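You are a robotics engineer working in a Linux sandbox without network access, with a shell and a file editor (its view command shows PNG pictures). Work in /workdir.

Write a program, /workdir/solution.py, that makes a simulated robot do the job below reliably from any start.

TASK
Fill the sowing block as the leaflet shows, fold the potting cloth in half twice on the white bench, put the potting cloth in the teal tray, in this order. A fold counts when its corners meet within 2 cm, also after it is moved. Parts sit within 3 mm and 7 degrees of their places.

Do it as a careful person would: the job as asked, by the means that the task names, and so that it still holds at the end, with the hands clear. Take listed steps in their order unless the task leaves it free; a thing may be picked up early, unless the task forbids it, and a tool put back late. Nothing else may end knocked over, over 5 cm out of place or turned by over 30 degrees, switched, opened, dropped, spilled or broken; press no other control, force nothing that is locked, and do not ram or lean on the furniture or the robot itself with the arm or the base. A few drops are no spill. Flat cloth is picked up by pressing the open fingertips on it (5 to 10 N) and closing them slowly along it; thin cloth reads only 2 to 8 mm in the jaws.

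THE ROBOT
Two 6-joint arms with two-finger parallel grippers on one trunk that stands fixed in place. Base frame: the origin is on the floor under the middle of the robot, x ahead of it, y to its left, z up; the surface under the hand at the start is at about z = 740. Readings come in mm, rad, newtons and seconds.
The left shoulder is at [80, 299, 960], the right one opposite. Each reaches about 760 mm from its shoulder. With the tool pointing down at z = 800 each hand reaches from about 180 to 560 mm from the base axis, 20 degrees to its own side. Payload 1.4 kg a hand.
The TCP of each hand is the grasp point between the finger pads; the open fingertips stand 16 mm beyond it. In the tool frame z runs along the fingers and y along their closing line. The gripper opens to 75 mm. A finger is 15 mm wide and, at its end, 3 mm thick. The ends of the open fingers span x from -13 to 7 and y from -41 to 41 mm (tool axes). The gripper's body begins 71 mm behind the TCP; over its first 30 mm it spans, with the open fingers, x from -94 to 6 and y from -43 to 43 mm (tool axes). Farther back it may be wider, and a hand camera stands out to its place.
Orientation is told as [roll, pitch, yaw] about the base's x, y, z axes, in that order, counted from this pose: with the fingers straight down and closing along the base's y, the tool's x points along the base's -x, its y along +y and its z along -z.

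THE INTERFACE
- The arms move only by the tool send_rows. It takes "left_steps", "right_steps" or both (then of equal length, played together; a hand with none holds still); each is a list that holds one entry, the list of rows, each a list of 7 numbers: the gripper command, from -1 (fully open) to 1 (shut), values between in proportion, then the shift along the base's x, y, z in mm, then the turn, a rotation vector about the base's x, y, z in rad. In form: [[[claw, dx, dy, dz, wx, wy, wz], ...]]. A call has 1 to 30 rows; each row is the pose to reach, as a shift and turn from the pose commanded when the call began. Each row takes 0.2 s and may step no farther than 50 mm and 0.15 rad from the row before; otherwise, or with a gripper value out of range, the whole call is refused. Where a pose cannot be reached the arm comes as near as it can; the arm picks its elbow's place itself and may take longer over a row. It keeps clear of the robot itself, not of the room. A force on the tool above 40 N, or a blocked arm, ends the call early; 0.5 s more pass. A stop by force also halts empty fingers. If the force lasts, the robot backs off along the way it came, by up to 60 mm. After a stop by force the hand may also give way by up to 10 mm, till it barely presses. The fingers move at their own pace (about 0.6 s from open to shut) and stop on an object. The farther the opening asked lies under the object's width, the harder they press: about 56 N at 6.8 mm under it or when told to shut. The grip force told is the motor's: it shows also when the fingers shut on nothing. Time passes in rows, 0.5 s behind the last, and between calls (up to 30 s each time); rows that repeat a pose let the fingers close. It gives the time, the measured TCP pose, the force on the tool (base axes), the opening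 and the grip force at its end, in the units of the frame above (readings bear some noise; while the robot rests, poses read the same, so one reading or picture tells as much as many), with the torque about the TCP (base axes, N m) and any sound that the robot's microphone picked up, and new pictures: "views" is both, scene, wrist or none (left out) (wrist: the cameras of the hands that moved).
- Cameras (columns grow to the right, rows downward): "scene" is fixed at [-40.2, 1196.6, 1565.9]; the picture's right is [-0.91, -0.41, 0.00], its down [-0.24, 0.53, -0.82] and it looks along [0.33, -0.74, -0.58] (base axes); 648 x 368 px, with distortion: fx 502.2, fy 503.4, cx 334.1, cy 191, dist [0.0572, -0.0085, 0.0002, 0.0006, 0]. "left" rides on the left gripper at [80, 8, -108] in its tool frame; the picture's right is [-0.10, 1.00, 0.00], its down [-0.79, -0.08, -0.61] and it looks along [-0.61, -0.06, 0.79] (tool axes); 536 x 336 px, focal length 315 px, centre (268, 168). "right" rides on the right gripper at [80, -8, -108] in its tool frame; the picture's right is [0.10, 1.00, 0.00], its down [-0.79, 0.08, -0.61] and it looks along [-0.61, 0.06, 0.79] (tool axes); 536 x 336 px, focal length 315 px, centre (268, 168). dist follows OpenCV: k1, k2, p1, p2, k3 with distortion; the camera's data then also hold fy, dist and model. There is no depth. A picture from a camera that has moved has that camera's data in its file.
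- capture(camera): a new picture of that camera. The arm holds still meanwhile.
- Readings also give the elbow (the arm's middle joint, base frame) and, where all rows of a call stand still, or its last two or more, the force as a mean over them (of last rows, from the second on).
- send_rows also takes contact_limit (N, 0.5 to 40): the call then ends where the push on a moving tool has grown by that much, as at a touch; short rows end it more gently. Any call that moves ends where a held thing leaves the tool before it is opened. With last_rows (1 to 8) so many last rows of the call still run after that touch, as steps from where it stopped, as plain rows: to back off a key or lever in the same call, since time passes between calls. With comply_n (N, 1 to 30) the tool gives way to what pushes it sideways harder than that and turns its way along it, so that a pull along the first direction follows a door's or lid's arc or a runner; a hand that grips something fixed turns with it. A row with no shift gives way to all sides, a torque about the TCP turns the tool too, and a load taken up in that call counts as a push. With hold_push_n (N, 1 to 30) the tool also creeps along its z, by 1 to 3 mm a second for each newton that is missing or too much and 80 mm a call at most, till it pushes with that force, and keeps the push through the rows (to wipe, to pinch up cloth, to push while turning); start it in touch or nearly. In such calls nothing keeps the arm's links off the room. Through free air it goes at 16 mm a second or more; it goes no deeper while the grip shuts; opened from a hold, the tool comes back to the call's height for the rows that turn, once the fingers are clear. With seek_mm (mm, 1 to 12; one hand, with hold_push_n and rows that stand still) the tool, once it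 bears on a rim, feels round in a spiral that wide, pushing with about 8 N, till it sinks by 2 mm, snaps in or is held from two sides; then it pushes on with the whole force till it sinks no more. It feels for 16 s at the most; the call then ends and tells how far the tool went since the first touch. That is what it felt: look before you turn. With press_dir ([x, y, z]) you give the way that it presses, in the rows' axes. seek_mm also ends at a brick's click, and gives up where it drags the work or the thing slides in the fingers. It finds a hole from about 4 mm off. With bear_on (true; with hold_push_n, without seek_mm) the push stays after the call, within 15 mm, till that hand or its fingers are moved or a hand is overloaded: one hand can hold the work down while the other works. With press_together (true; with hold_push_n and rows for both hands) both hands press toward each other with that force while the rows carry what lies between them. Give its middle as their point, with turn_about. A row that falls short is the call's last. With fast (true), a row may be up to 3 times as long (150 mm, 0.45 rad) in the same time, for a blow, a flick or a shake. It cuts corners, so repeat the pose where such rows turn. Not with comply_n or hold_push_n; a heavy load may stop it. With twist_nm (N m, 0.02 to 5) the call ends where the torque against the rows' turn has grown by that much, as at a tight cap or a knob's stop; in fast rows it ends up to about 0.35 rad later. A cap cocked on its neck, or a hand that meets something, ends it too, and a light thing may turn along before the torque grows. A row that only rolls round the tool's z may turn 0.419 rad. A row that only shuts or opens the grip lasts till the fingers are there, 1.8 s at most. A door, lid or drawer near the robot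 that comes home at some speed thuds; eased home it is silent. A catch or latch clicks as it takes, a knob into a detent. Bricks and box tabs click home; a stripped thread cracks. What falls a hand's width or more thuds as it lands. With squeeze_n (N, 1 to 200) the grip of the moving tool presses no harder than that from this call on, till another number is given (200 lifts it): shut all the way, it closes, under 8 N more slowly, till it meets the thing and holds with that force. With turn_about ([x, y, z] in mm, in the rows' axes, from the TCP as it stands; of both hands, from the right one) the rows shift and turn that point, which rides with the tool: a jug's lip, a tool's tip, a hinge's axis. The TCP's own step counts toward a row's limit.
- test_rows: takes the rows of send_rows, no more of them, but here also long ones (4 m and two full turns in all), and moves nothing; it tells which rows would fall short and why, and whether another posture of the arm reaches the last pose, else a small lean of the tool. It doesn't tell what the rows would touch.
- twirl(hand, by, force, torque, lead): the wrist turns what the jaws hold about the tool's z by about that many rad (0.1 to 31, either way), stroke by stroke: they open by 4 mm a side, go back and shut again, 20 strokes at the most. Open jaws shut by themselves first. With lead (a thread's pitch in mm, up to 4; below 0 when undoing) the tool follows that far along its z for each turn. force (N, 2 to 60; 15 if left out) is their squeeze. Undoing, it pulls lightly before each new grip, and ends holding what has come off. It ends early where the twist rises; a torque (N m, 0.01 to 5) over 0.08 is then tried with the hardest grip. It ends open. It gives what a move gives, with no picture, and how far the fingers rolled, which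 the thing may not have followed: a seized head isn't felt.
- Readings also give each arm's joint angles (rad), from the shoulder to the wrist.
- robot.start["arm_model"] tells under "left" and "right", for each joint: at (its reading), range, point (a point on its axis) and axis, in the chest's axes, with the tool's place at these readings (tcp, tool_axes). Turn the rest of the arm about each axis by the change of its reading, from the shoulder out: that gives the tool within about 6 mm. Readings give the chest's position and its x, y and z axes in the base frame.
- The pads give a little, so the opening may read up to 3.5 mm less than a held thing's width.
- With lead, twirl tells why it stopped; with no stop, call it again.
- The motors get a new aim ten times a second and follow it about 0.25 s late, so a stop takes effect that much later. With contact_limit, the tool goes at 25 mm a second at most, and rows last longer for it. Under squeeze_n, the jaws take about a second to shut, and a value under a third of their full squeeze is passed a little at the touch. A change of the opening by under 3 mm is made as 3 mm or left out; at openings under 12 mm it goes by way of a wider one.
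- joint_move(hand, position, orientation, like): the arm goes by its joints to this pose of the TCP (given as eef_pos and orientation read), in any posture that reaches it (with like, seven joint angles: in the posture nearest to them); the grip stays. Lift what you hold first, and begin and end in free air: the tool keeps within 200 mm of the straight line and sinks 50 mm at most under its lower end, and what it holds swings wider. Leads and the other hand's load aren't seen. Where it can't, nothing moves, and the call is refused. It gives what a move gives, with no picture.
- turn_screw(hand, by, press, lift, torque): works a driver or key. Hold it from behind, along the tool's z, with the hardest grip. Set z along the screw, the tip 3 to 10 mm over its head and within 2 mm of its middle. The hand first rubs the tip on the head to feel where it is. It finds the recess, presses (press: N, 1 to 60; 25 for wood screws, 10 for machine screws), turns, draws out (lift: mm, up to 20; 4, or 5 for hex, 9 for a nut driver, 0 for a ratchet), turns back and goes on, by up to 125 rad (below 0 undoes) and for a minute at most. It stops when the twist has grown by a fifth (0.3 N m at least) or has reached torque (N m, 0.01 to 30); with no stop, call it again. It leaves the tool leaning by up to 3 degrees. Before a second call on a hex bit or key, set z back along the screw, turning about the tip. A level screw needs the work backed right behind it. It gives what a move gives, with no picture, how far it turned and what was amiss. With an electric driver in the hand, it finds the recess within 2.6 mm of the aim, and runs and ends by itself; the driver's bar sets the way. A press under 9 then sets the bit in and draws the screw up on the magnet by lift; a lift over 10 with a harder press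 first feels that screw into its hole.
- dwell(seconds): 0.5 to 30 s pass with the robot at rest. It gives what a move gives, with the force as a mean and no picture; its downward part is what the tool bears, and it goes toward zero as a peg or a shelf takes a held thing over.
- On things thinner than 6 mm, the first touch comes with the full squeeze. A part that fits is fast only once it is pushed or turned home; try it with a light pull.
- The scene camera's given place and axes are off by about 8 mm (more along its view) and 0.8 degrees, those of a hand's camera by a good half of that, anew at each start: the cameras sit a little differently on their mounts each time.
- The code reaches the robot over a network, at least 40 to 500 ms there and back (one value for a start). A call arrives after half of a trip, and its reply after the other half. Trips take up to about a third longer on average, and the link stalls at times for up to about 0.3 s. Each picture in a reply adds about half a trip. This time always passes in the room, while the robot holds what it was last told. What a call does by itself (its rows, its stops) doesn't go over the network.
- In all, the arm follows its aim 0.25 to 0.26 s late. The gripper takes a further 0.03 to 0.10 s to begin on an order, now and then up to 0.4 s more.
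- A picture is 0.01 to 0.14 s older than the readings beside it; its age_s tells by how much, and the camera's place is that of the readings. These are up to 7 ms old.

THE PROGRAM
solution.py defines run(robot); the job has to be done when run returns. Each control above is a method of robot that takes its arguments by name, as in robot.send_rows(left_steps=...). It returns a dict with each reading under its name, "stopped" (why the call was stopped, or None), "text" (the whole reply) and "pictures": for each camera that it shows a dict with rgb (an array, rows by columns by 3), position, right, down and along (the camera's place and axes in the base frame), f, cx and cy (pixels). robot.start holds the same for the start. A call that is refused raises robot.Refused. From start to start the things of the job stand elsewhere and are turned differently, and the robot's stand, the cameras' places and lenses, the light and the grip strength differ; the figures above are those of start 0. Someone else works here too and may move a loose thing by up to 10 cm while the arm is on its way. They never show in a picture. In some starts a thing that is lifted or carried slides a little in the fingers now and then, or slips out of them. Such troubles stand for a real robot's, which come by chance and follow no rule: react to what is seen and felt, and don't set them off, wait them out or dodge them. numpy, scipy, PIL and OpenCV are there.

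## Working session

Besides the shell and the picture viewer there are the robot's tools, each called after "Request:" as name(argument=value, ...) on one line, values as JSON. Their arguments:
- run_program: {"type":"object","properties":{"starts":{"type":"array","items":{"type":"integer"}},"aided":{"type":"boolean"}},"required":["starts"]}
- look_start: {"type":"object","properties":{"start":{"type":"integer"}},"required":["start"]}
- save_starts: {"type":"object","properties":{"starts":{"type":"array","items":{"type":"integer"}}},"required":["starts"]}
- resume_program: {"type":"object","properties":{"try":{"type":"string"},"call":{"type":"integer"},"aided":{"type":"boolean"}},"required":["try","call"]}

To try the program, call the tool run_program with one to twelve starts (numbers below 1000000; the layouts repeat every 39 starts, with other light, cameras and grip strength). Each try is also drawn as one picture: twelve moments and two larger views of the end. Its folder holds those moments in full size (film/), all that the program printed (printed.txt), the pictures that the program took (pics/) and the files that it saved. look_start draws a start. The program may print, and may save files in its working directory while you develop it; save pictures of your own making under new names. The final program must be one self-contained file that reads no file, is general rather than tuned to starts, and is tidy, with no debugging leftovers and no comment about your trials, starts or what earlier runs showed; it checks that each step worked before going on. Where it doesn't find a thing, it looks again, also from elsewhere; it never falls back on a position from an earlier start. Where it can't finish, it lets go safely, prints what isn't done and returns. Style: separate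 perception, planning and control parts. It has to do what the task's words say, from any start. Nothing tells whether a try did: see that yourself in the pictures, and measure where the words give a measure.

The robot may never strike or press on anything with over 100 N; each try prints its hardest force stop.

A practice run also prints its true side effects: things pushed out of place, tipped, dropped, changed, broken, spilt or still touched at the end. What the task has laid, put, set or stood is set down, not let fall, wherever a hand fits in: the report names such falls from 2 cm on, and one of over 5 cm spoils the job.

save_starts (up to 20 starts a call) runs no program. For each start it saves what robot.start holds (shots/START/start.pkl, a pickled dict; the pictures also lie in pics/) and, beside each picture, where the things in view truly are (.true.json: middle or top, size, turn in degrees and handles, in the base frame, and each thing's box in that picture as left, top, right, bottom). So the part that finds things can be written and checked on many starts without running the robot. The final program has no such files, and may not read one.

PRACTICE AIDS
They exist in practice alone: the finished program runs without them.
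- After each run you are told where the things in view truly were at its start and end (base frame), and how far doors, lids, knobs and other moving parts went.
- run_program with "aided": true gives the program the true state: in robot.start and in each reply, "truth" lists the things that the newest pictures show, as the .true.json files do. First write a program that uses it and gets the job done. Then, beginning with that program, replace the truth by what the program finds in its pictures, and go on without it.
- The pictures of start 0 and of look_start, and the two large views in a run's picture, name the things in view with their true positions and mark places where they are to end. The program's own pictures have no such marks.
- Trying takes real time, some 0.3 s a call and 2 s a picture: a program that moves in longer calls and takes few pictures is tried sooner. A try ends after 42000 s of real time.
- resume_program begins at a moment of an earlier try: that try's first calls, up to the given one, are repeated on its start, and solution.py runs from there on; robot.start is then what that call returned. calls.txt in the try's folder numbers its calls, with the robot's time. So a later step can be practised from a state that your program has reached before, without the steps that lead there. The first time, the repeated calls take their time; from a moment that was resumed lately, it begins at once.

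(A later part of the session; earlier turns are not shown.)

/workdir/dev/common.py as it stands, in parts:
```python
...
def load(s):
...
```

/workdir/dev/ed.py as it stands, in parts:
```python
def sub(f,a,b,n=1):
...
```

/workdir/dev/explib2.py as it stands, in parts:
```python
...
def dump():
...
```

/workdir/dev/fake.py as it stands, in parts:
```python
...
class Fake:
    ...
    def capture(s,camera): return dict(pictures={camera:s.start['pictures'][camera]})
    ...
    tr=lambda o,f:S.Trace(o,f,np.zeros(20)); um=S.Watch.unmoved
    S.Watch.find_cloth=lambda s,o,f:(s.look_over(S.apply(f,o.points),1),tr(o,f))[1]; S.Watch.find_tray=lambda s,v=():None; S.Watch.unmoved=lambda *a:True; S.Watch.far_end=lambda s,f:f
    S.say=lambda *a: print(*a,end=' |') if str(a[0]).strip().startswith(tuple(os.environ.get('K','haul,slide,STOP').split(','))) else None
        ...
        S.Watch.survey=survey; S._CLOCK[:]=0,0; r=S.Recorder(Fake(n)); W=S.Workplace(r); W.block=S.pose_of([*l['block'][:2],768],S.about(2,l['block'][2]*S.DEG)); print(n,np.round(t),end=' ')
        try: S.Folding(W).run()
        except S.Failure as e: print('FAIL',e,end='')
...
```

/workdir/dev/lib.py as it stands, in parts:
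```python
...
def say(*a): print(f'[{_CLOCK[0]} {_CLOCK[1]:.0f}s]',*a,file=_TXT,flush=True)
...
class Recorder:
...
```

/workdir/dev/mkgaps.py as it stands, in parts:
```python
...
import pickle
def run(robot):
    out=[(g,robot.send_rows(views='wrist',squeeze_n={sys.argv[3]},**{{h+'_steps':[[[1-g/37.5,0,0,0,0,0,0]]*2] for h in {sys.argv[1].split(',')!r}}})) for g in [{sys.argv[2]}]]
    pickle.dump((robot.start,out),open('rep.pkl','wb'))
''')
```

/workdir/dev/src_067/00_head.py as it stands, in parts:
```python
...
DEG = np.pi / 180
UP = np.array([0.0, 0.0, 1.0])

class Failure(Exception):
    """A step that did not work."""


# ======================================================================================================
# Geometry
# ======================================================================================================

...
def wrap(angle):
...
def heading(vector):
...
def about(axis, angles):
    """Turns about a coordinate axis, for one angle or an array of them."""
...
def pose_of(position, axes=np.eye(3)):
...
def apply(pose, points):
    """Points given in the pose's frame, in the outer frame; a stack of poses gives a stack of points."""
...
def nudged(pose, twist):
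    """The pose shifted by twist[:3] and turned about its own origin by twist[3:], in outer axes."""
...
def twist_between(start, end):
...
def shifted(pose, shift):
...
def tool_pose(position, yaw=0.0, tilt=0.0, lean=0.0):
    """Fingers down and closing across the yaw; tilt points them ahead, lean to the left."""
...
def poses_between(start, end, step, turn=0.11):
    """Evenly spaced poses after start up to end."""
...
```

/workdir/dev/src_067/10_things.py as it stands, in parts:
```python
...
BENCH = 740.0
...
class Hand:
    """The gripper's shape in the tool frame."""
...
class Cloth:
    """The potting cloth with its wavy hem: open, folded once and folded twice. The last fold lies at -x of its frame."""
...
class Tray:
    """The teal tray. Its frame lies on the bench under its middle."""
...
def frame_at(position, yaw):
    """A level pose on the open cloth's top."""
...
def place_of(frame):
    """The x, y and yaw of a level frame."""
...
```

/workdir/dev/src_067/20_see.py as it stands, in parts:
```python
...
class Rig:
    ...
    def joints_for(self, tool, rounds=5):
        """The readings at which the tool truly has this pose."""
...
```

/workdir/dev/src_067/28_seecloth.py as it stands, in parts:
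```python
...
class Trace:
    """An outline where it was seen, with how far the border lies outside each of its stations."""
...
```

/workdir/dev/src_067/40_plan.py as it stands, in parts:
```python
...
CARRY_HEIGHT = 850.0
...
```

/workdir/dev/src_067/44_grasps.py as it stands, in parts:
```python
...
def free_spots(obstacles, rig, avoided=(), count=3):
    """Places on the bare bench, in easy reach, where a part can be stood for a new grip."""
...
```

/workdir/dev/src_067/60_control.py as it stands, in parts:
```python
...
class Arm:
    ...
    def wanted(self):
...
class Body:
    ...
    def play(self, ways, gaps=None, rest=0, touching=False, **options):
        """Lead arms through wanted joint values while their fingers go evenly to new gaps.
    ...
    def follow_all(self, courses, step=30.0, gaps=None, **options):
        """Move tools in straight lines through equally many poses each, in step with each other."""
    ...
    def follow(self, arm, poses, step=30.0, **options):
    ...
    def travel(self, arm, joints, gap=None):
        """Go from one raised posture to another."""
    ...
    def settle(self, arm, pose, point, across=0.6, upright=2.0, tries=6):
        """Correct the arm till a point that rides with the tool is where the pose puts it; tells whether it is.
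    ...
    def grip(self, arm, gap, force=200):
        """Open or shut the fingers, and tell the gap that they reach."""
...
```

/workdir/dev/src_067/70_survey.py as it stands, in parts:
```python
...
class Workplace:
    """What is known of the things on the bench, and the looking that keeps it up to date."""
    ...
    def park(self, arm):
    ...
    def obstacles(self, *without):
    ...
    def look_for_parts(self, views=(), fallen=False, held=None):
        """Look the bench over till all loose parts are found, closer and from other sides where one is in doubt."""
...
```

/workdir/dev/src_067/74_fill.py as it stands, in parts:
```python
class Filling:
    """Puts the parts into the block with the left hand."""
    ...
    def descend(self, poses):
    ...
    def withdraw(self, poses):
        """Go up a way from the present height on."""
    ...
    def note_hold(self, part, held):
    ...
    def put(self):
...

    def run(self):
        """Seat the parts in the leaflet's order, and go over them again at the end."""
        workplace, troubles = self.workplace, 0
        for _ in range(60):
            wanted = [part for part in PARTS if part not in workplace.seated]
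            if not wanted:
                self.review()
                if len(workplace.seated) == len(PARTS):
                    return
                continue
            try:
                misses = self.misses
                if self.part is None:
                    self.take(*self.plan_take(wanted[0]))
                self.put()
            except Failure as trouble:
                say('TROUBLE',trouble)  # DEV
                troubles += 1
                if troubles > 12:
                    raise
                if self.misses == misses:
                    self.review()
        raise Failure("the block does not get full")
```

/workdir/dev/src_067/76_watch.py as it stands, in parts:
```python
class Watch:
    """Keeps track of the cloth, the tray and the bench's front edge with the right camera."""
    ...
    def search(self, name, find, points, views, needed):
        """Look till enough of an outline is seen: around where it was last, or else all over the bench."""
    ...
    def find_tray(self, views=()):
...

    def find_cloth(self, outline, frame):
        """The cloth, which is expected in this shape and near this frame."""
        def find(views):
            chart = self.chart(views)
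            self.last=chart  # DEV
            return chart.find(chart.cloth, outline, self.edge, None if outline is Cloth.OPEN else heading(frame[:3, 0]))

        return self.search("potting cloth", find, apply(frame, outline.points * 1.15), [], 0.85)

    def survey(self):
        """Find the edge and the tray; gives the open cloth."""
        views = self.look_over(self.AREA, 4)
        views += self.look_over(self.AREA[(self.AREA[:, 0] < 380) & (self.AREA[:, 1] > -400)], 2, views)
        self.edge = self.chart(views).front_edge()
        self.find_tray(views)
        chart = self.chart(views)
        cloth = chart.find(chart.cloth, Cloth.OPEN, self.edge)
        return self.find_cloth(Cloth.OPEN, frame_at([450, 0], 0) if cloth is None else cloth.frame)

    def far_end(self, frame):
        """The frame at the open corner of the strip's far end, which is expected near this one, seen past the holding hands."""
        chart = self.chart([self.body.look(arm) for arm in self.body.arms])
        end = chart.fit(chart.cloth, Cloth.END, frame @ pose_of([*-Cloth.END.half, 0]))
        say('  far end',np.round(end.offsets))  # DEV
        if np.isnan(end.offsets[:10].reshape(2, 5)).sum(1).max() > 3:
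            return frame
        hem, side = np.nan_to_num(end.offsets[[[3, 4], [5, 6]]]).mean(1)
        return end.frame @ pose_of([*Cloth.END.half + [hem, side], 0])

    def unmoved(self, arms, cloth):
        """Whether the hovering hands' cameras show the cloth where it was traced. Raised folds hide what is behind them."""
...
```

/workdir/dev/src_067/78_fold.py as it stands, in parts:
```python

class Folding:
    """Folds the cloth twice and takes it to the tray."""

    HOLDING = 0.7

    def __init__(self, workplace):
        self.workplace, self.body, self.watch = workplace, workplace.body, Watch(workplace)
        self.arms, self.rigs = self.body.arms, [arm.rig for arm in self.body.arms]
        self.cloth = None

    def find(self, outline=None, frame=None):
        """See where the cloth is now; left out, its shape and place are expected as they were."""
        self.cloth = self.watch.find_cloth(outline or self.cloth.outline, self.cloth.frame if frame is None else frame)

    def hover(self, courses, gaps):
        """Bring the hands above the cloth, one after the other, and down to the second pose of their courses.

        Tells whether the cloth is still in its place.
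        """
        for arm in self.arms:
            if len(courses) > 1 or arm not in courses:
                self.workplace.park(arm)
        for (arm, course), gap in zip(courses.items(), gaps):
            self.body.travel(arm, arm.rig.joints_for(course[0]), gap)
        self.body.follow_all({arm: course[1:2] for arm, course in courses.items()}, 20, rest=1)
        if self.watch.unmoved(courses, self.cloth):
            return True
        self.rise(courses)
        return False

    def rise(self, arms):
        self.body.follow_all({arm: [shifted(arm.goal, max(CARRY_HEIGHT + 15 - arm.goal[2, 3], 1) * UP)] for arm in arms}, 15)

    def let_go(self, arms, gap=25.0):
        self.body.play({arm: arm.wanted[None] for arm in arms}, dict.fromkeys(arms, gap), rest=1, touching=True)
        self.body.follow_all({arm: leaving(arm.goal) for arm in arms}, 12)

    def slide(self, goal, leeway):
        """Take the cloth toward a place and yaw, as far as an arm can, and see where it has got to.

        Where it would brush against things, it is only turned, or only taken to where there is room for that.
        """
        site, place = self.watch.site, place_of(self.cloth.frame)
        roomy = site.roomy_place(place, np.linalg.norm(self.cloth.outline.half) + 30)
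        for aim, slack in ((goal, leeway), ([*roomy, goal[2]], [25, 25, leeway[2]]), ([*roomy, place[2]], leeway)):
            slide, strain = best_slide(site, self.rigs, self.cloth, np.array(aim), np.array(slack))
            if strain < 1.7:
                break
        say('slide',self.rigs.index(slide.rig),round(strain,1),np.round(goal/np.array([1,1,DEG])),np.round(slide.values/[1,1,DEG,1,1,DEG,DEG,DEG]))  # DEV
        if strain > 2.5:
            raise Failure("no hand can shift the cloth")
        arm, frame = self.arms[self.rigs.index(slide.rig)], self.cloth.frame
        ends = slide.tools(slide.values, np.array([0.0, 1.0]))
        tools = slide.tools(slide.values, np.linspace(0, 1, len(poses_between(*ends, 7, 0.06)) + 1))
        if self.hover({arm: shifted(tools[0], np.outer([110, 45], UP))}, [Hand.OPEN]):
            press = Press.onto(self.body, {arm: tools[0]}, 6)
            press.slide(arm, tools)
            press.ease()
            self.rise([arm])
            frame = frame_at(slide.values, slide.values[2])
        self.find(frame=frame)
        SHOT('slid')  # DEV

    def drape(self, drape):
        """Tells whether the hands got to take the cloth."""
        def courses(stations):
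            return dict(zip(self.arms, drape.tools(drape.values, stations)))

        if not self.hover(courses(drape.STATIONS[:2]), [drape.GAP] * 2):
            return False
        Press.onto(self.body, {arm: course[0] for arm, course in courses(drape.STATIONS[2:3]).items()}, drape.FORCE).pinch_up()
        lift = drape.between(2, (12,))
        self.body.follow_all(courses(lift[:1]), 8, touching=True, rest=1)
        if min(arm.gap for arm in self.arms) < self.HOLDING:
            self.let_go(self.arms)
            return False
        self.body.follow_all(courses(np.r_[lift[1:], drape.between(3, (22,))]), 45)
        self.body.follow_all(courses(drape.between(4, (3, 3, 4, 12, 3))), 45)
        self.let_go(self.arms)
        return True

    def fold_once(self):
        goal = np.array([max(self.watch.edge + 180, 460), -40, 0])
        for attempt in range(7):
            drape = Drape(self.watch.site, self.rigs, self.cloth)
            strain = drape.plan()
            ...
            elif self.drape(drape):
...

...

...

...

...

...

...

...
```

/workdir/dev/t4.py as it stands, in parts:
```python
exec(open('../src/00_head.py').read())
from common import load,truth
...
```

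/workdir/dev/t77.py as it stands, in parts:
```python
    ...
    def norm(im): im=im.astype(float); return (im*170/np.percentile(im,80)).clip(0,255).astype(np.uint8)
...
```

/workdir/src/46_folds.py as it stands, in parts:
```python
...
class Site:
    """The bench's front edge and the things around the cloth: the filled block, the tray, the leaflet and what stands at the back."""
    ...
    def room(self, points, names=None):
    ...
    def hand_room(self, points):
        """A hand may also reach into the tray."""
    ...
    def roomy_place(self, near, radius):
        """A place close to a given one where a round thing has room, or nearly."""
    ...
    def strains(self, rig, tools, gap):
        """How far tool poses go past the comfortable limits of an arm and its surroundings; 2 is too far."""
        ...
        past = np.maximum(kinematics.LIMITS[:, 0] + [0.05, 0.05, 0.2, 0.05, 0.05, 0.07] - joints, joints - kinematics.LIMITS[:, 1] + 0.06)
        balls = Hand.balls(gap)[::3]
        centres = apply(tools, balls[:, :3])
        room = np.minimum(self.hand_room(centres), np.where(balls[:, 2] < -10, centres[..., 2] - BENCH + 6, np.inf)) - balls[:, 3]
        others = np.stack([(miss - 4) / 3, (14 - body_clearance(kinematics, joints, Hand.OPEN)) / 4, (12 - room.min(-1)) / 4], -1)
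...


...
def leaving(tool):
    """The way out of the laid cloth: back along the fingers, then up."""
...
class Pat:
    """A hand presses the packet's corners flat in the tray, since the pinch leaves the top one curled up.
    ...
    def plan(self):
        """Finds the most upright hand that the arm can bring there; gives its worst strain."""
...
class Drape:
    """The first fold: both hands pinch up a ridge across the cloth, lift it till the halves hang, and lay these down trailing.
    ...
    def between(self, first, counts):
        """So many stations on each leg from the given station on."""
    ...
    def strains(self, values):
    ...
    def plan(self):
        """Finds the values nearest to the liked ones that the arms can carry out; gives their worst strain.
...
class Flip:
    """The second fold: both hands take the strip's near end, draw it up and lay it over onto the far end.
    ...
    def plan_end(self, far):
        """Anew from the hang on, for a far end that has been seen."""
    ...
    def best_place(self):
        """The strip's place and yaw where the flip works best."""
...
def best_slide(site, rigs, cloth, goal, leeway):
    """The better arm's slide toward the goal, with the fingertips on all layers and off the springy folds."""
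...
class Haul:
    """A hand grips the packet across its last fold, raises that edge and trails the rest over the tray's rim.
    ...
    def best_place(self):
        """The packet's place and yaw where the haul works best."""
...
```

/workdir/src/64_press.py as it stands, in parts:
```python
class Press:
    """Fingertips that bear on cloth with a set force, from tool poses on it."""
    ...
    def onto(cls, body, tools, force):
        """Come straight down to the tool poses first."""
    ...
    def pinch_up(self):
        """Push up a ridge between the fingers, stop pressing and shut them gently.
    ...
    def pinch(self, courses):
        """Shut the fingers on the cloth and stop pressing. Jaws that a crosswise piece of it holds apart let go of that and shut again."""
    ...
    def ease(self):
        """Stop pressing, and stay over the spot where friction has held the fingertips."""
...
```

```bash
cd /workdir; python3 - <<'E'
import glob,re,collections,numpy as np
D=collections.defaultdict(list)
for f in sorted(glob.glob('runs/06[0135678]_start*/log.txt')):
    last=None
    for l in open(f):
        m=re.search(r'search potting cloth .*float64\(([\d.]+)\), np.float64\(([\d.]+)\)',l)
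        if m: last=float(m[1]),float(m[2])
        m=re.search(r'RESULT ([OSP]) (\w+) (\d+)',l)
        if m and last: cur=[int(m[3]),*last,f[5:-8].replace('_start','/')]; D[m[1],m[2]].append(cur)
        m=re.search(r'OFFS (\w) (.*)',l)
        if m and last:
            o=np.array([np.nan if v=='-' else float(v) for v in m[2].split() if v!='|']).reshape(4,5); cur.append(o)
for k,v in D.items():
    good=[x for x in v if x[0]<=20]; bad=[x for x in v if x[0]>20]
    mis=lambda x:round(float(np.nanmean(np.abs(x[4]))),1)
    print(k,len(good),'seen min',min(x[1] for x in good),'misfit',np.percentile([mis(x) for x in good],[0,50,90,100]),'bad',[(x[0],mis(x)) for x in bad][:25])
for k in (('S','fold'),('P','fold'),('P','tray')):
    v=[x for x in D[k] if x[0]<=18]; O=np.array([x[4] for x in v]); print(k); print(np.round(np.nanmean(O,0),1).tolist()); print(np.round(np.nanstd(O,0),1).tolist())
E
```

```text
('O', 'start') 72 seen min 0.85 misfit [0.6  1.4  1.69 2.  ] bad []
('S', 'fold') 69 seen min 0.8 misfit [1.2  2.4  2.52 2.9 ] bad [(27, 3.8), (24, 3.2), (23, 4.2)]
('S', 'slid') 73 seen min 0.9 misfit [1.6 2.4 2.6 3.5] bad [(27, 3.5), (24, 3.0), (23, 3.0), (21, 3.9)]
('P', 'fold') 52 seen min 0.95 misfit [1.4  2.6  3.49 3.7 ] bad [(22, 3.0), (28, 2.6), (173, 4.4), (28, 2.4), (32, 2.1), (21, 3.5), (51, 5.0), (27, 3.2), (27, 3.8), (38, 3.0), (36, 2.5), (32, 2.3), (36, 4.0), (26, 3.1), (158, 8.2), (44, 3.4), (45, 4.0), (27, 2.1), (25, 2.4), (25, 1.7)]
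('P', 'slid') 68 seen min 0.95 misfit [1.1  2.5  3.13 4.5 ] bad [(21, 2.6), (28, 4.2), (181, 5.5), (28, 3.3), (21, 2.3), (32, 2.8), (21, 4.3), (48, 5.0), (28, 3.2), (28, 2.9), (38, 2.9), (36, 2.5), (36, 2.4), (32, 2.0), (36, 5.2), (27, 4.5), (28, 4.5), (195, 7.1), (45, 4.1), (45, 2.8), (45, 4.1), (27, 2.8), (25, 2.4), (25, 2.5)]
('P', 'tray') 38 seen min 0.95 misfit [0.9  2.55 3.53 3.9 ] bad [(48, 4.8), (40, 3.1), (41, 1.7), (39, 3.1), (44, 5.8), (33, 2.5), (24, 2.2), (39, 3.6), (35, 3.5), (24, 1.8), (43, 3.8), (22, 2.3), (51, 2.8), (22, 5.0), (21, 1.9), (43, 3.9), (44, 2.1), (39, 1.6), (49, 3.7), (46, 3.5), (25, 1.8), (29, 2.0), (44, 2.2), (45, 6.0), (23, 2.9)]
('O', 'slid') 12 seen min 1.0 misfit [0.8 1.2 1.3 1.4] bad []
('S', 'fold')
[[-1.6, -1.2, 6.8, 0.4, -1.8], [7.1, 3.9, 0.5, -0.3, -0.5], [1.1, -3.2, -3.2, -0.7, 8.0], [2.8, 1.4, -0.2, 0.3, 1.0]]
[[0.6, 0.7, 0.7, 0.8, 0.8], [1.0, 0.9, 0.7, 0.8, 0.8], [1.0, 0.8, 0.8, 0.7, 1.0], [1.0, 0.7, 0.6, 0.6, 0.7]]
('P', 'fold')
[[1.4, -0.8, -3.4, -2.2, -0.6], [0.8, -0.0, -0.8, 2.5, 4.9], [-0.4, 1.4, -0.2, -4.6, -10.8], [-6.0, -0.1, 1.4, 4.3, 2.9]]
[[1.3, 1.4, 1.2, 1.2, 1.1], [1.7, 1.2, 0.9, 1.3, 1.8], [1.1, 0.9, 1.3, 2.7, 4.9], [5.4, 1.3, 1.3, 1.8, 2.3]]
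('P', 'tray')
[[-0.3, -0.9, -3.3, -1.9, -1.7], [1.1, 1.1, -0.6, 1.9, 1.9], [-1.6, -0.4, -0.8, -2.6, -6.5], [-4.8, 2.1, 1.8, 1.6, 1.9]]
[[1.5, 1.6, 1.8, 1.9, 1.9], [2.2, 1.6, 1.4, 1.6, 2.6], [2.0, 1.5, 1.9, 2.3, 6.2], [8.0, 4.0, 1.9, 1.9, 2.0]]
```

```bash
cd /workdir/dev; python3 - <<'E'
from ed import *
sub('46_folds.py','''        balls = Hand.balls(gap)[::3]
''','''        balls = Hand.balls(gap)
        balls = np.r_[balls[:-3:3], balls[-3:]]
''')
f='76_watch.py'
between(f,'    def find_cloth(self','    def survey(self)','''    def find_cloth(self, *guesses):
        """The cloth, which is expected as one of these pairs of an outline and a frame."""
        def find(views):
            chart = self.chart(views)
            traces = [chart.find(chart.cloth, outline, self.edge, None if outline is Cloth.OPEN else heading(frame[:3, 0]))
                      for outline, frame in guesses]
            return min(filter(None, traces), key=lambda trace: trace.misfit, default=None)

        outline, frame = guesses[0]
        cloth = self.search("potting cloth", find, apply(frame, outline.points * 1.15), [], 0.85)
        if cloth.misfit > 8:
            raise Failure("the cloth lies crumpled")
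        return cloth

''')
sub(f,'return self.find_cloth(Cloth.OPEN, frame_at([450, 0], 0) if cloth is None else cloth.frame)','return self.find_cloth((Cloth.OPEN, frame_at([450, 0], 0) if cloth is None else cloth.frame))')
sub(f,'''    def far_end(self''','''    def in_tray(self, cloth):
        self.find_tray()
        return (np.abs(apply(np.linalg.inv(self.tray.frame), cloth.points)[:, :2]) < Tray.INNER + 12).all()

    def far_end(self''')
open('/workdir/src/78_fold.py','w').write('''

class Folding:
    """Folds the cloth twice and takes it to the tray."""

    HOLDING = 0.7

    def __init__(self, workplace):
        self.workplace, self.body, self.watch = workplace, workplace.body, Watch(workplace)
        self.arms, self.rigs = self.body.arms, [arm.rig for arm in self.body.arms]
        self.cloth, self.holders = None, []

    def find(self, outline=None, frame=None):
        """See where the cloth is now: as expected in a new shape or frame, or else as it was."""
        expected = [] if frame is None else [(outline or self.cloth.outline, frame)]
        self.cloth = self.watch.find_cloth(*expected, (self.cloth.outline, self.cloth.frame))

    def hover(self, courses, gaps):
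        """Bring the hands above the cloth, one after the other, and down to the second pose of their courses."""
        for arm in self.arms:
            if len(courses) > 1 or arm not in courses:
                self.workplace.park(arm)
        for (arm, course), gap in zip(courses.items(), gaps):
            self.body.travel(arm, arm.rig.joints_for(course[0]), gap)
        if not self.body.follow_all({arm: course[1:2] for arm, course in courses.items()}, 20, rest=1):
            raise Setback("the hands do not get down to the cloth")
        if not self.watch.unmoved(courses, self.cloth):
            raise Setback("the cloth is not where it was")

    def carry(self, courses, step, **options):
        """Move the hands that have gripped the cloth, and check that they still have it."""
        self.holders = list(courses)
        done = self.body.follow_all(courses, step, **options)
        if min(arm.gap for arm in courses) < self.HOLDING:
            raise Setback("the cloth is not in the fingers")
        if not done and not self.body.follow_all({arm: course[-1:] for arm, course in courses.items()}, step / 2, **options):
            raise Setback("the hands are stopped on their way")

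    def let_go(self, gap=25.0):
        arms, self.holders = self.holders, []
        self.body.play({arm: arm.wanted[None] for arm in arms}, dict.fromkeys(arms, gap), rest=1, touching=True)
        self.body.follow_all({arm: leaving(arm.goal) for arm in arms}, 12)

    def back_off(self):
        """Lower and let go whatever the hands still have of the cloth, and raise them."""
        if self.holders:
            drop = min(apply(arm.goal, Hand.TIP * UP)[2] for arm in self.holders) - Tray.RIM - 5
            self.body.follow_all({arm: [shifted(arm.goal, -max(drop, 0) * UP)] for arm in self.holders}, 12, touching=True)
            self.let_go()
        self.body.follow_all({arm: [shifted(arm.goal, max(CARRY_HEIGHT + 15 - arm.goal[2, 3], 0) * UP)] for arm in self.arms}, 15)

    def persist(self, step, complaint):
        """Repeat a step, which is told the number of the attempt, till it tells that it is done."""
        for attempt in range(9):
            try:
                if step(attempt):
                    return
            except Setback as setback:
                say('SETBACK',setback); SHOT('setback')  # DEV
                self.back_off()
                self.find()
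        raise Failure(complaint)

    def slide(self, goal, leeway):
        """Take the cloth toward a place and yaw, as far as an arm can, and see where it has got to.

        Where it would brush against things, it is only turned, or only taken to where there is room for that.
        """
        site, place = self.watch.site, place_of(self.cloth.frame)
        roomy = site.roomy_place(place, np.linalg.norm(self.cloth.outline.half) + 30)
        for aim, slack in ((goal, leeway), ([*roomy, goal[2]], [25, 25, leeway[2]]), ([*roomy, place[2]], leeway)):
            slide, strain = best_slide(site, self.rigs, self.cloth, np.array(aim), np.array(slack))
            if strain < 1.7:
                break
        say('slide',self.rigs.index(slide.rig),round(strain,1),np.round(goal/np.array([1,1,DEG])),np.round(slide.values/[1,1,DEG,1,1,DEG,DEG,DEG]))  # DEV
        if strain > 2.5:
            raise Failure("no hand can shift the cloth")
        arm = self.arms[self.rigs.index(slide.rig)]
        ends = slide.tools(slide.values, np.array([0.0, 1.0]))
        tools = slide.tools(slide.values, np.linspace(0, 1, len(poses_between(*ends, 7, 0.06)) + 1))
        self.hover({arm: shifted(tools[0], np.outer([110, 45], UP))}, [Hand.OPEN])
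        press = Press.onto(self.body, {arm: tools[0]}, 6)
        press.slide(arm, tools)
        press.ease()
        self.back_off()
        self.find(frame=frame_at(slide.values, slide.values[2]))
        SHOT('slid')  # DEV

    def drape(self, drape):
        def courses(stations):
            return dict(zip(self.arms, drape.tools(drape.values, stations)))

        self.hover(courses(drape.STATIONS[:2]), [drape.GAP] * 2)
        Press.onto(self.body, {arm: course[0] for arm, course in courses(drape.STATIONS[2:3]).items()}, drape.FORCE).pinch_up()
        lift = drape.between(2, (12,))
        self.carry(courses(lift[:1]), 8, touching=True, rest=1)
        self.carry(courses(np.r_[lift[1:], drape.between(3, (22,))]), 45)
        self.carry(courses(drape.between(4, (3, 3, 4, 12, 3))), 45)
        self.let_go()

    def fold_once(self):
        def step(attempt):
            drape = Drape(self.watch.site, self.rigs, self.cloth)
            strain = drape.plan()
            say('drape',round(strain,1),np.round(drape.values/np.r_[1,1,[DEG]*11]).astype(int).tolist())  # DEV
            if strain > 1 + min(0.2 * attempt, 1) or abs(place_of(self.cloth.frame)[2]) > 13 * DEG:
                self.slide(np.array([max(self.watch.edge + 180, 460), -40, 0]), [15, 100, 8 * DEG])
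            else:
                self.drape(drape)
                self.find(Cloth.STRIP, drape.strip)
                SHOT('fold')  # DEV
            return self.cloth.outline is Cloth.STRIP

        self.cloth = self.watch.survey()
        SHOT('start')  # DEV
        self.persist(step, "the open cloth does not get folded")

    def flip(self, flip):
        def courses(first, last):
            return {arm: flip.tools(flip.values, hand)[first:last + 1] for hand, arm in enumerate(self.arms)}

        self.hover(courses(flip.ABOVE, flip.NEAR), [pinch.gap for pinch in flip.PINCHES])
        press = Press.onto(self.body, {arm: course[0] for arm, course in courses(flip.ON, flip.ON).items()}, flip.FORCE)
        SHOT('press')  # DEV
        press.pinch({arm: partial(flip.closing, hand) for hand, arm in enumerate(self.arms)})
        self.carry(courses(flip.RAISED, flip.RAISED), 20, touching=True, rest=1)
        SHOT('pinched')  # DEV
        self.carry(courses(flip.RISING, flip.HANGING), 20, rest=1)
        for station in (flip.OVER, flip.DOWN):
            self.carry(courses(station, station), 12, rest=1)
            flip.plan_end(self.watch.far_end(flip.ends(flip.values)[1]))
            say('end',np.round(place_of(flip.far)/[1,1,DEG],1),np.round(flip.values[[10,11,12,19,20,21]]/DEG)); SHOT('in')  # DEV
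        self.carry(courses(flip.DOWN, flip.LAID), 15, rest=1)
        SHOT('laid')  # DEV
        self.holders = []
        self.body.follow_all(courses(flip.OPENED, flip.OPENED), 6, dict.fromkeys(self.arms, flip.OPENING), touching=True, rest=1)
        self.body.follow_all(courses(flip.STROKED, flip.STROKED), 8, touching=True, rest=1)
        press = Press(self.body, {arm: course[0] for arm, course in courses(flip.PRESSED, flip.PRESSED).items()}, flip.FORCE)
        SHOT('under')  # DEV
        press.ease()
        self.body.follow_all(courses(flip.CLEAR, flip.CLEAR), 15)

    def fold_again(self):
        def step(attempt):
            flip = Flip(self.watch.site, self.rigs, self.cloth)
            strain = flip.plan() if abs(wrap(place_of(self.cloth.frame)[2] - goal[2])) < 20 * DEG else np.inf
            say('flip',round(strain,1),strain<99 and np.round(flip.values/np.r_[1,1,DEG,1,[DEG]*18]).astype(int).tolist())  # DEV
            if strain > 0.8 + 0.15 * attempt:
                self.slide(goal, [12, 12, 5 * DEG])
            else:
                self.flip(flip)
                self.find(Cloth.PACKET, flip.packet)
                SHOT('fold')  # DEV
            return self.cloth.outline is Cloth.PACKET

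        goal = Flip(self.watch.site, self.rigs, self.cloth).best_place()
        self.persist(step, "the cloth does not get folded a second time")

    def haul(self, haul):
        arm, tools = self.workplace.right, haul.tools(haul.values)
        self.hover({arm: tools[:haul.ON]}, [haul.GAP])
        on, shut = tools[[haul.ON, haul.SHUT]]
        self.body.follow(arm, [shifted(on, 5 * UP)], 10, rest=1)
        self.body.settle(arm, shifted(on, 5 * UP), Hand.TIP * UP, 1.5, 2)
        self.body.follow(arm, [on], 5, touching=True)
        closing = nudged(on, np.outer(np.linspace(0.1, 1, 10), twist_between(on, shut)))
        SHOT('beak')  # DEV
        self.body.play({arm: arm.rig.joints_for(closing)}, {arm: 0.0}, rest=4, touching=True, squeeze_n=5)
        self.body.grip(arm, 0.0)
        SHOT('gripped')  # DEV
        self.carry({arm: tools[haul.RAISED:haul.OVER]}, 12)
        self.carry({arm: tools[haul.OVER:]}, 12)
        SHOT('in')  # DEV
        self.let_go(haul.OPENING)

    def pat(self):
        arm, pat = self.workplace.right, Pat(self.watch.site, self.rigs[1], self.cloth)
        if pat.plan() < 2:
            tools = pat.tools(pat.values)
            self.hover({arm: tools}, [pat.GAP])
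            Press.onto(self.body, {arm: tools[-1]}, pat.FORCE).ease()
            self.back_off()
        SHOT('patted')  # DEV

    def put_away(self):
        def step(attempt):
            if self.watch.in_tray(self.cloth):
                self.pat()
                return True
            haul = Haul(self.watch.site, self.rigs[1], self.cloth)
            strain = haul.plan()
            say('haul',round(strain,1),np.round(haul.values/np.r_[1,1,DEG,1,[DEG]*5]).astype(int).tolist())  # DEV
            if strain > 0.8 + min(0.25 * attempt, 1.2):
                self.slide(haul.best_place(), [20, 20, 6 * DEG])
            else:
                self.haul(haul)
                self.find(frame=haul.ends(haul.values)[1])
                SHOT('tray')  # DEV
            return False

        self.persist(step, "the cloth does not get into the tray")
''')
sub('00_head.py','''class Failure(Exception):
    """A step that did not work."""
''','''class Failure(Exception):
    """A step that did not work."""


class Setback(Failure):
    """A failure after which the step can be tried again."""
''')
open('/workdir/src/90_run.py','w').write('''

def run(robot):
    workplace = Workplace(robot)
    filling, folding = Filling(workplace), Folding(workplace)
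    steps = {"fill the sowing block": (filling.run, filling.back_off),
             "fold the cloth in half": (folding.fold_once, folding.back_off),
             "fold it in half again": (folding.fold_again, folding.back_off),
             "put the cloth in the teal tray": (folding.put_away, folding.back_off)}
    for count, (step, back_off) in enumerate(steps.values()):
        try:
            step()
        except Exception as trouble:
            say('FAILED',traceback.format_exc())  # DEV
            print(f"Stopped: {trouble}. Not done: {'; '.join(list(steps)[count:])}.")
            back_off()
            break
    else:
        print("Done: the block is filled, and the cloth lies in the tray, folded twice.")
    for arm in workplace.body.arms:
        workplace.park(arm)
''')
f='74_fill.py'
sub(f,'''        workplace, troubles = self.workplace, 0
''','''        workplace, troubles = self.workplace, 0
        workplace.look_for_parts(workplace.survey())
''')
sub(f,'''    def run(self):''','''    def back_off(self):
        """Stand a part that is still held on a free spot of the bench."""
        body, arm = self.body, self.arm
        if self.part is None:
            return
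        try:
            self.aside_from = self.workplace.block[:3, 3]
            self.put()
        except Failure:
            if self.part is not None:
                spot = free_spots(self.workplace.obstacles(), arm.rig)[0][:3, 3]
                tool = tool_pose(spot, heading(spot - arm.kinematics.base))
                low = shifted(tool, (BENCH - min(apply(tool, arm.load[0])[:, 2].min(), BENCH - Hand.TIP)) * UP)
                self.descend([low, shifted(low, 115 * UP)])
                body.grip(arm, Hand.OPEN)
                self.note_hold(None, None)
                self.withdraw(shifted(low, [115 * UP]))

    def run(self):''')
E
cat > y1.py <<'E'
ints=lambda a:' '.join('%d'%round(v) if v==v else '-' for v in np.ravel(a))
_run=run
def run(robot):
    global SHOT
    LIMIT[0]=3500; robot=Recorder(robot); T=robot.T; box=[]; init=Folding.__init__
    def keep(s,w): init(s,w); box.append(s)
    Folding.__init__=keep
    def shot(tag):
        F=box[0]; W=F.workplace; n=_CLOCK[0]
        if tag=='start': pickle.dump(dict(block=W.block,rigs={a.side:(a.rig.errors,a.rig.mount) for a in W.body.arms}),open('cal.pkl','wb'))
        if 'potting cloth' not in T: return say('SHOT-',tag,n,'g',W.left.gap,W.right.gap)
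        if tag in('setback','fold','patted'): robot.capture(camera='scene')
        t=T['potting cloth']; C=np.array(t['own_corners'])
        say('SHOT',tag,n,' '.join('%d,%d,%d'%tuple(c-[0,0,740]) for c in C),'top',int(t['top_z']-740),'g',W.left.gap,W.right.gap)
        if tag in('start','slid','fold','tray'):
            c=F.cloth; D=apply(np.linalg.inv(c.frame),C)[:,:2]; kind={Cloth.OPEN:'O',Cloth.STRIP:'S',Cloth.PACKET:'P'}[c.outline]
            d=lambda i,j:np.linalg.norm(C[i]-C[j]); sp=0 if kind=='O' else max(d(0,3),d(1,2)) if kind=='S' else max(d(i,j) for i in range(4) for j in range(4))
            say('RESULT',kind,tag,round(sp),'at',ints(place_of(c.frame)/[1,1,DEG]),'|',' '.join('%d,%d'%tuple(np.round(p)) for p in D)); say('OFFS',kind,' | '.join(map(ints,c.offsets.reshape(4,5))))
    SHOT=shot; _run(robot); say('END')
E
sed -i 's/S.Watch.find_cloth=lambda s,o,f:(s.look_over(S.apply(f,o.points),1),tr(o,f))\[1\]/S.Watch.find_cloth=lambda s,g,*r:(s.look_over(S.apply(g[1],g[0].points),1),tr(*g))[1]/; s/try: S.Folding(W).run()/try: F=S.Folding(W); F.fold_once(); F.fold_again(); F.put_away()/' fake.py
echo "" > devrun.py; ./build.sh; rm -rf ../__pycache__; time ./dry.sh $(seq 0 38)
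```

```text
0 [ 414. -343. -90.] D0.3(307 -24 -2) |s0:0.1 |F7.2(176 40 -2) |s1:0.6 |F0.3(307 -49 0) |s1:1.0 |haul 1.7 [408 -54 87 1 1 2 2 40 16] |s1:0.0 |haul 1.7 [419 -81 90 0 -2 9 11 40 19] |s1:0.0 |haul 1.6 [420 -82 89 0 -2 9 10 39 17] |s1:0.0 |haul 1.6 [420 -82 89 0 -3 9 10 39 17] |280
1 [ 492. -460. -71.] D0.3(305 -97 1) |s1:0.2 |F0.3(284 -64 2) |s1:0.1 |haul 1.1 [419 -213 107 0 -2 23 28 38 12] |s1:0.0 |haul 1.0 [411 -215 108 1 -2 22 28 38 12] |212
2 [ 562. -343. -69.] D0.6(320 -28 1) |s1:1.3 |F0.4(353 40 -4) |s1:0.1 |haul 1.2 [482 -98 108 0 -2 24 30 38 14] |s1:0.0 |haul 1.2 [481 -96 107 0 -1 24 30 39 14] |212
3 [ 581. -505. -109.] D0.5(309 -45 1) |s1:0.1 |F0.3(330 18 -1) |s1:0.1 |haul 1.5 [656 -254 73 2 -1 21 28 40 18] |s1:0.1 |haul 1.5 [653 -254 74 2 -1 21 28 39 18] |s1:0.1 |haul 1.5 [653 -254 74 2 -1 21 28 39 18] |238
4 [ 618. -393. -75.] D5.2(319 -29 1) |s1:0.0 |D0.1(319 -30 1) |s1:1.3 |F0.4(360 31 -4) |s1:0.1 |haul 0.9 [592 -135 92 1 -6 27 36 40 10] |220
5 [ 561. -403. -100.] D5.9(304 -63 0) |s1:0.1 |D0.3(308 -65 0) |s1:0.4 |F0.3(318 -28 5) |s1:0.9 |haul 1.6 [607 -143 66 4 3 15 20 40 16] |s1:0.1 |haul 1.6 [606 -151 68 4 2 18 20 40 16] |s1:0.1 |haul 1.7 [606 -151 68 3 2 19 20 39 18] |s1:0.0 |haul 1.6 [607 -152 69 4 2 19 19 39 16] |270
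6 [ 467. -382. -116.] D0.2(307 -21 -1) |s0:0.2 |F7.2(168 42 -1) |s1:0.7 |F0.4(320 -51 -1) |s1:0.0 |s1:0.1 |haul 1.8 [562 -140 71 0 1 4 4 39 17] |s1:0.1 |haul 1.8 [562 -140 71 0 1 4 4 39 17] |s1:0.0 |haul 1.8 [562 -140 71 0 1 4 4 39 17] |292
7 [ 419. -475. -95.] D0.9(310 -56 0) |s1:0.1 |F0.3(328 23 -1) |s1:0.1 |haul 1.6 [448 -215 84 0 -2 9 10 39 17] |s1:0.0 |haul 1.6 [449 -215 84 0 -2 9 11 39 18] |s1:0.0 |haul 1.7 [449 -215 84 0 -3 9 11 39 18] |s1:0.0 |haul 1.7 [450 -215 84 0 -3 9 11 39 19] |246
8 [ 494. -320. -90.] D0.1(308 3 -1) |s1:0.6 |F0.3(279 99 0) |s1:0.1 |haul 1.7 [498 -58 90 0 -2 9 10 39 18] |s1:0.0 |haul 1.6 [498 -58 90 0 -2 9 10 39 17] |s1:0.0 |haul 1.7 [498 -58 90 0 -2 9 11 39 18] |s1:0.0 |haul 1.7 [499 -58 90 0 -2 9 11 39 18] |232
9 [ 490. -358. -101.] D0.1(309 -15 1) |s1:1.5 |F0.3(315 13 -1) |s1:0.3 |haul 1.7 [541 -95 78 1 -1 8 10 40 18] |s1:0.1 |haul 1.7 [541 -96 79 1 -1 7 10 40 18] |s1:0.1 |haul 1.7 [540 -98 79 0 -1 8 10 40 18] |s1:0.1 |haul 1.7 [540 -98 79 0 -1 8 10 40 18] |246
10 [ 594. -419. -84.] D8.2(323 -53 1) |s1:0.0 |D0.1(319 -31 1) |s1:1.3 |F0.4(360 29 -4) |s1:0.1 |haul 1.2 [567 -159 96 1 -1 26 34 39 14] |s1:0.0 |haul 1.1 [567 -158 94 2 -1 24 33 40 12] |230
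11 [ 582. -432. -78.] D0.1(308 -34 1) |s1:0.1 |F0.3(330 17 -1) |s1:0.1 |haul 1.0 [527 -176 104 1 -2 26 35 40 11] |192
12 [ 624. -404. -89.] D0.2(321 -39 2) |s1:1.2 |F0.4(359 26 -3) |s1:0.1 |haul 1.1 [607 -142 94 2 -1 25 34 40 13] |s1:0.1 |haul 1.3 [634 -145 87 1 -3 24 34 39 14] |218
13 [ 611. -352. -95.] D7.9(324 -30 1) |s0:0.0 |D0.1(319 -29 1) |s1:1.3 |F0.3(355 36 -2) |s1:0.3 |haul 1.6 [600 -81 91 2 1 20 27 40 18] |s1:0.1 |haul 1.6 [599 -82 91 3 2 20 27 40 18] |s1:0.1 |haul 1.6 [599 -83 92 2 2 20 27 40 18] |s1:0.0 |haul 1.6 [599 -83 92 2 1 20 27 40 18] |278
14 [ 449. -399. -76.] D0.1(307 -35 1) |s1:0.7 |F0.3(322 -33 2) |s1:0.1 |haul 1.6 [395 -154 103 0 -2 14 15 36 18] |s1:0.0 |haul 1.5 [391 -144 103 0 -2 9 10 39 16] |s1:0.0 |haul 1.7 [391 -144 103 0 -2 10 13 39 19] |s1:0.0 |haul 1.7 [391 -144 103 0 -2 11 12 39 18] |252
15 [ 475. -386. -90.] D1.1(307 -63 0) |s1:0.0 |D1.0(305 -63 0) |s1:1.6 |F0.3(282 -41 4) |s1:0.1 |haul 1.7 [480 -124 89 0 -2 9 11 40 18] |s1:0.0 |haul 1.7 [480 -124 89 0 -2 9 10 40 18] |s1:0.0 |haul 1.6 [481 -124 89 0 -2 9 10 40 18] |s1:0.0 |haul 1.7 [481 -124 89 0 -2 9 10 40 18] |258
16 [ 497. -458. -101.] D0.2(308 -73 1) |s1:0.4 |F0.3(250 -97 6) |s1:0.7 |haul 1.7 [532 -193 77 2 2 11 15 40 17] |s1:0.0 |haul 1.7 [551 -203 78 0 -2 12 14 39 19] |s1:0.0 |haul 1.7 [551 -203 78 0 -2 12 14 39 19] |s1:0.0 |haul 1.7 [552 -203 78 0 -2 12 14 39 19] |240
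17 [ 577. -361. -120.] D0.2(303 -24 0) |s1:1.3 |F0.2(318 33 1) |s1:1.2 |haul 1.7 [668 -62 73 2 6 15 10 40 17] |s1:0.1 |haul 1.7 [658 -111 75 1 5 16 10 39 16] |s1:0.1 |haul 1.7 [658 -112 75 1 5 16 10 39 16] |s1:0.1 |haul 1.7 [658 -112 75 1 5 16 10 39 16] |258
18 [ 414. -408. -90.] D0.2(308 -69 2) |s1:0.2 |F0.3(285 -56 3) |s1:0.2 |haul 1.6 [429 -141 89 -1 -4 9 12 40 19] |s1:0.0 |haul 1.6 [425 -145 89 0 -3 9 12 40 18] |s1:0.0 |haul 1.6 [425 -145 89 0 -3 10 12 40 18] |s1:0.0 |haul 1.6 [425 -145 89 0 -3 10 11 40 18] |247
19 [ 565. -404. -120.] D0.3(319 -25 1) |s1:1.3 |F0.3(360 27 -3) |s1:1.1 |haul 1.7 [701 -144 60 1 0 11 13 40 18] |s1:0.1 |haul 1.7 [697 -179 59 1 -2 11 12 39 19] |s1:0.1 |haul 1.7 [695 -179 60 1 -2 12 13 38 19] |s1:0.1 |haul 1.7 [695 -179 60 1 -2 12 13 38 19] |256
20 [ 443. -328. -88.] D0.1(305 -6 1) |s1:1.7 |F0.3(319 42 -1) |s1:0.1 |haul 1.6 [445 -71 91 0 -4 12 13 38 18] |s1:0.0 |haul 1.6 [444 -66 91 0 -3 10 11 39 18] |s1:0.0 |haul 1.6 [443 -66 91 0 -3 10 11 39 18] |s1:0.0 |haul 1.6 [443 -66 91 0 -3 10 11 39 18] |244
21 [ 450. -358. -90.] D0.1(308 -33 1) |s1:0.8 |F0.3(326 28 -2) |s1:0.1 |haul 1.6 [459 -99 89 0 -3 11 12 38 18] |s1:0.0 |haul 1.6 [458 -97 89 0 -3 9 11 39 18] |s1:0.0 |haul 1.6 [458 -97 89 0 -3 9 11 39 18] |s1:0.0 |haul 1.6 [458 -97 89 0 -3 9 11 39 18] |246
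22 [ 417. -391. -106.] D0.1(308 -33 1) |s1:0.1 |F0.3(292 -22 4) |s1:0.1 |haul 1.6 [495 -140 74 0 -2 9 10 40 17] |s1:0.0 |haul 1.6 [495 -141 74 0 -3 10 11 40 18] |s1:0.0 |haul 1.6 [495 -141 74 0 -2 9 10 39 17] |s1:0.0 |haul 1.6 [496 -141 73 0 -2 9 10 39 17] |242
23 [ 640. -447. -96.] D8.1(319 -54 1) |s1:0.0 |D0.1(319 -28 1) |s1:1.3 |F0.4(360 30 -4) |s1:0.1 |haul 1.3 [665 -188 84 1 -1 29 37 39 13] |s1:0.1 |haul 1.2 [670 -184 78 3 -1 27 36 40 12] |237
24 [ 399. -340. -90.] D0.1(308 -16 1) |s1:0.0 |F0.5(215 63 2) |s1:0.1 |haul 1.6 [408 -80 89 0 -3 10 11 39 18] |s1:0.0 |haul 1.6 [408 -80 89 0 -3 10 11 39 18] |s1:0.0 |haul 1.6 [407 -80 89 0 -3 10 11 39 18] |s1:0.0 |haul 1.6 [407 -79 89 0 -3 9 11 39 18] |244
25 [ 503. -412. -76.] D1.0(302 -63 3) |s0:0.0 |D0.7(308 -55 0) |s1:0.2 |F0.3(294 -39 4) |s1:0.1 |haul 1.5 [455 -158 101 0 -3 20 23 38 18] |s1:0.0 |haul 1.4 [454 -157 99 1 -3 19 23 39 17] |s1:0.0 |haul 1.4 [454 -156 99 1 -3 19 23 39 17] |254
26 [ 475. -295. -91.] D3.9(321 28 0) |s1:0.0 |D0.1(319 27 -1) |s1:1.2 |F0.5(336 135 -2) |s1:0.1 |haul 1.6 [486 -34 88 0 -2 9 11 39 18] |s1:0.0 |haul 1.6 [486 -34 88 0 -2 9 11 39 18] |s1:0.0 |haul 1.6 [486 -34 88 0 -2 9 11 39 18] |s1:0.0 |haul 1.7 [486 -34 88 0 -3 9 11 39 19] |279
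27 [ 436. -298. -105.] D0.1(308 37 -1) |s0:0.1 |F0.3(240 169 0) |s1:0.1 |haul 1.7 [488 -46 79 1 1 2 2 37 16] |s1:0.0 |haul 1.7 [505 -44 73 1 -1 9 9 40 17] |s1:0.0 |haul 1.5 [505 -45 74 0 -1 8 9 39 15] |240
28 [ 452. -291. -90.] D0.1(308 30 -1) |s0:0.1 |F0.3(239 154 1) |s1:0.1 |haul 1.6 [457 -29 90 0 -2 9 10 39 17] |s0:0.0 |haul 1.6 [457 -29 90 0 -2 9 10 39 17] |s0:0.0 |haul 1.6 [458 -29 89 0 -2 9 10 39 18] |s0:0.0 |haul 1.7 [458 -29 89 0 -2 9 11 39 18] |300
29 [ 571. -371. -63.] D0.1(308 -36 1) |s1:0.1 |F0.3(329 22 -1) |s1:0.1 |haul 0.9 [459 -139 116 1 -2 28 35 38 9] |192
30 [ 526. -365. -91.] D0.6(289 -44 6) |s1:1.2 |F0.2(296 1 -1) |s1:0.1 |haul 1.7 [516 -104 93 1 0 11 15 39 18] |s1:0.0 |haul 1.7 [516 -104 93 1 0 11 15 39 18] |s1:0.0 |haul 1.7 [516 -104 93 1 0 11 15 39 18] |s1:0.0 |haul 1.7 [516 -104 93 1 0 11 15 39 18] |261
31 [ 477. -388. -67.] D0.1(309 -37 1) |s1:0.1 |F0.3(328 23 -2) |s1:0.2 |haul 1.5 [382 -147 110 0 -1 20 23 39 18] |s1:0.0 |haul 1.5 [384 -145 110 0 -2 20 22 39 18] |s1:0.0 |haul 1.5 [384 -145 110 0 -2 20 22 39 18] |231
32 [ 563. -353. -95.] D0.1(308 -18 2) |s1:0.2 |F0.3(327 23 -1) |s1:0.3 |haul 1.6 [582 -83 85 1 -1 13 17 40 17] |s1:0.0 |haul 1.6 [580 -88 85 1 -1 13 17 40 17] |s1:0.1 |haul 1.6 [580 -89 85 1 -1 13 17 40 18] |s1:0.1 |haul 1.7 [580 -89 85 0 0 15 18 40 18] |251
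33 [ 389. -402. -95.] D0.2(301 -47 3) |s1:0.1 |F0.3(320 0 0) |s1:0.1 |haul 1.6 [422 -146 84 0 -3 12 13 38 18] |s1:0.0 |haul 1.6 [421 -142 84 0 -3 10 11 39 18] |s1:0.0 |haul 1.6 [420 -142 84 0 -3 10 11 39 18] |s1:0.0 |haul 1.6 [420 -142 84 0 -3 10 11 39 17] |235
34 [ 466. -412. -90.] D0.1(309 -37 1) |s1:0.3 |F0.3(300 -19 0) |s1:0.1 |haul 1.6 [472 -152 90 0 -3 9 11 39 18] |s1:0.0 |haul 1.6 [472 -151 90 0 -3 9 11 39 18] |s1:0.0 |haul 1.6 [473 -151 89 0 -3 9 11 39 17] |s1:0.0 |haul 1.6 [473 -151 89 0 -3 9 11 39 17] |243
35 [ 642. -395. -97.] D0.2(318 -37 0) |s1:1.2 |F0.4(359 30 -4) |s1:0.4 |haul 1.4 [674 -128 77 1 1 25 34 40 16] |s1:0.1 |haul 1.4 [673 -130 79 1 0 24 33 40 16] |s1:0.1 |haul 1.4 [673 -130 80 1 0 24 33 40 16] |235
36 [ 344. -428. -83.] D0.2(308 -48 1) |s1:0.1 |F0.4(317 -66 0) |s1:0.1 |haul 1.7 [317 -170 94 1 -1 10 11 38 17] |s1:0.0 |haul 1.7 [319 -169 95 0 -2 10 11 39 18] |s1:0.0 |haul 1.6 [319 -168 95 0 -2 10 12 39 18] |s1:0.0 |haul 1.6 [319 -168 95 0 -2 10 11 39 18] |254
37 [ 513. -425. -58.] D0.2(308 -59 1) |s1:0.1 |F0.3(318 -26 3) |s1:0.1 |haul 1.0 [392 -200 117 1 -4 29 35 38 11] |192
38 [ 565. -406. -94.] D0.1(308 -33 1) |s1:0.2 |F0.3(329 15 0) |s1:0.1 |haul 1.5 [584 -143 87 -1 -2 14 23 40 18] |s1:0.0 |haul 1.5 [584 -142 86 1 -2 16 22 40 18] |s1:0.0 |haul 1.5 [584 -142 86 0 -1 21 24 40 18] |237
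real	6m37.841s
user	11m59.099s
sys	0m49.585s
```

```bash
cd /workdir/dev; cat > t82.py <<'E'
import sys; from fake import *
for n in (8,19,23,16):
    l=LAY[n]; t=l['tray'] or [494,-320,-90]; r=Fake(n); W=S.Workplace(r); block=S.pose_of([*l['block'][:2],768],S.about(2,l['block'][2]*S.DEG))
    site=S.Site(max(160,l['edge']),block,S.frame_at(t[:2],t[2]*S.DEG)@S.pose_of([0,0,-1])); rig=W.right.rig
    tr=lambda f:S.Trace(S.Cloth.PACKET,f,np.zeros(20))
    h=S.Haul(site,rig,tr(S.frame_at([450,-50],1.5))); p=h.best_place(); h=S.Haul(site,rig,tr(S.frame_at(p,p[2]))); print(n,h.plan())
    T=h.tools(h.values); T=np.r_[T,S.leaving(T[-1])]
    print(np.round(site.strains(rig,T,30)[0],1).T[[0,1,2,3,4,5,6,7,8]][np.round(site.strains(rig,T,30)[0],1).T.max(1)>0])
    B=S.Hand.balls(30); c=S.apply(T,B[:,:3]); room=site.hand_room(c)-B[:,3]; print(room.min(1).round(), B[room.argmin(1)][-4:])
E
python3 t82.py
```

```text
8 1.6510751547245173
[[0.  0.  0.  0.1 0.  0.  0.  0.  1.7 0.  0. ]]
[ 97.  37.  15.   8.  57.  44.  50.  13.   4.  17. 102.] [[  3.51 -17.49   2.     2.49]
 [-11.78 -18.17  -6.     3.17]
 [  4.57 -16.43  14.5    1.43]
 [  4.57 -16.43  14.5    1.43]]
19 1.6643234041417587
[[0.  0.  0.  0.1 0.  0.  0.  0.  1.7 0.  0. ]]
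[ 97.  37.  15.   8.  57.  44.  51.  13.   5.  17. 102.] [[  3.51 -17.49   2.     2.49]
 [-11.78 -18.17  -6.     3.17]
 [  4.57 -16.43  14.5    1.43]
 [  4.57 -16.43  14.5    1.43]]
23 1.2106608329963966
[[0.1 0.  0.  0.  0.  0.  0.  0.  0.  0.  0.2]
 [0.  0.  0.  0.1 0.  0.  0.  0.  1.2 0.  0. ]]
[97. 37. 14.  4. 56. 44. 53. 15.  7. 13. 98.] [[  3.51 -17.49   2.     2.49]
 [ -4.48 -18.17  -6.     3.17]
 [  4.57 -16.43  14.5    1.43]
 [  4.57 -16.43  14.5    1.43]]
16 1.6696473039958812
[[0.  0.  0.  0.1 0.  0.  0.  0.  1.7 0.  0. ]]
[ 97.  37.  15.   8.  57.  44.  51.  13.   5.  16. 101.] [[  3.51 -17.49   2.     2.49]
 [ -4.48 -18.17  -6.     3.17]
 [  4.57 -16.43  14.5    1.43]
 [  4.57 -16.43  14.5    1.43]]
```

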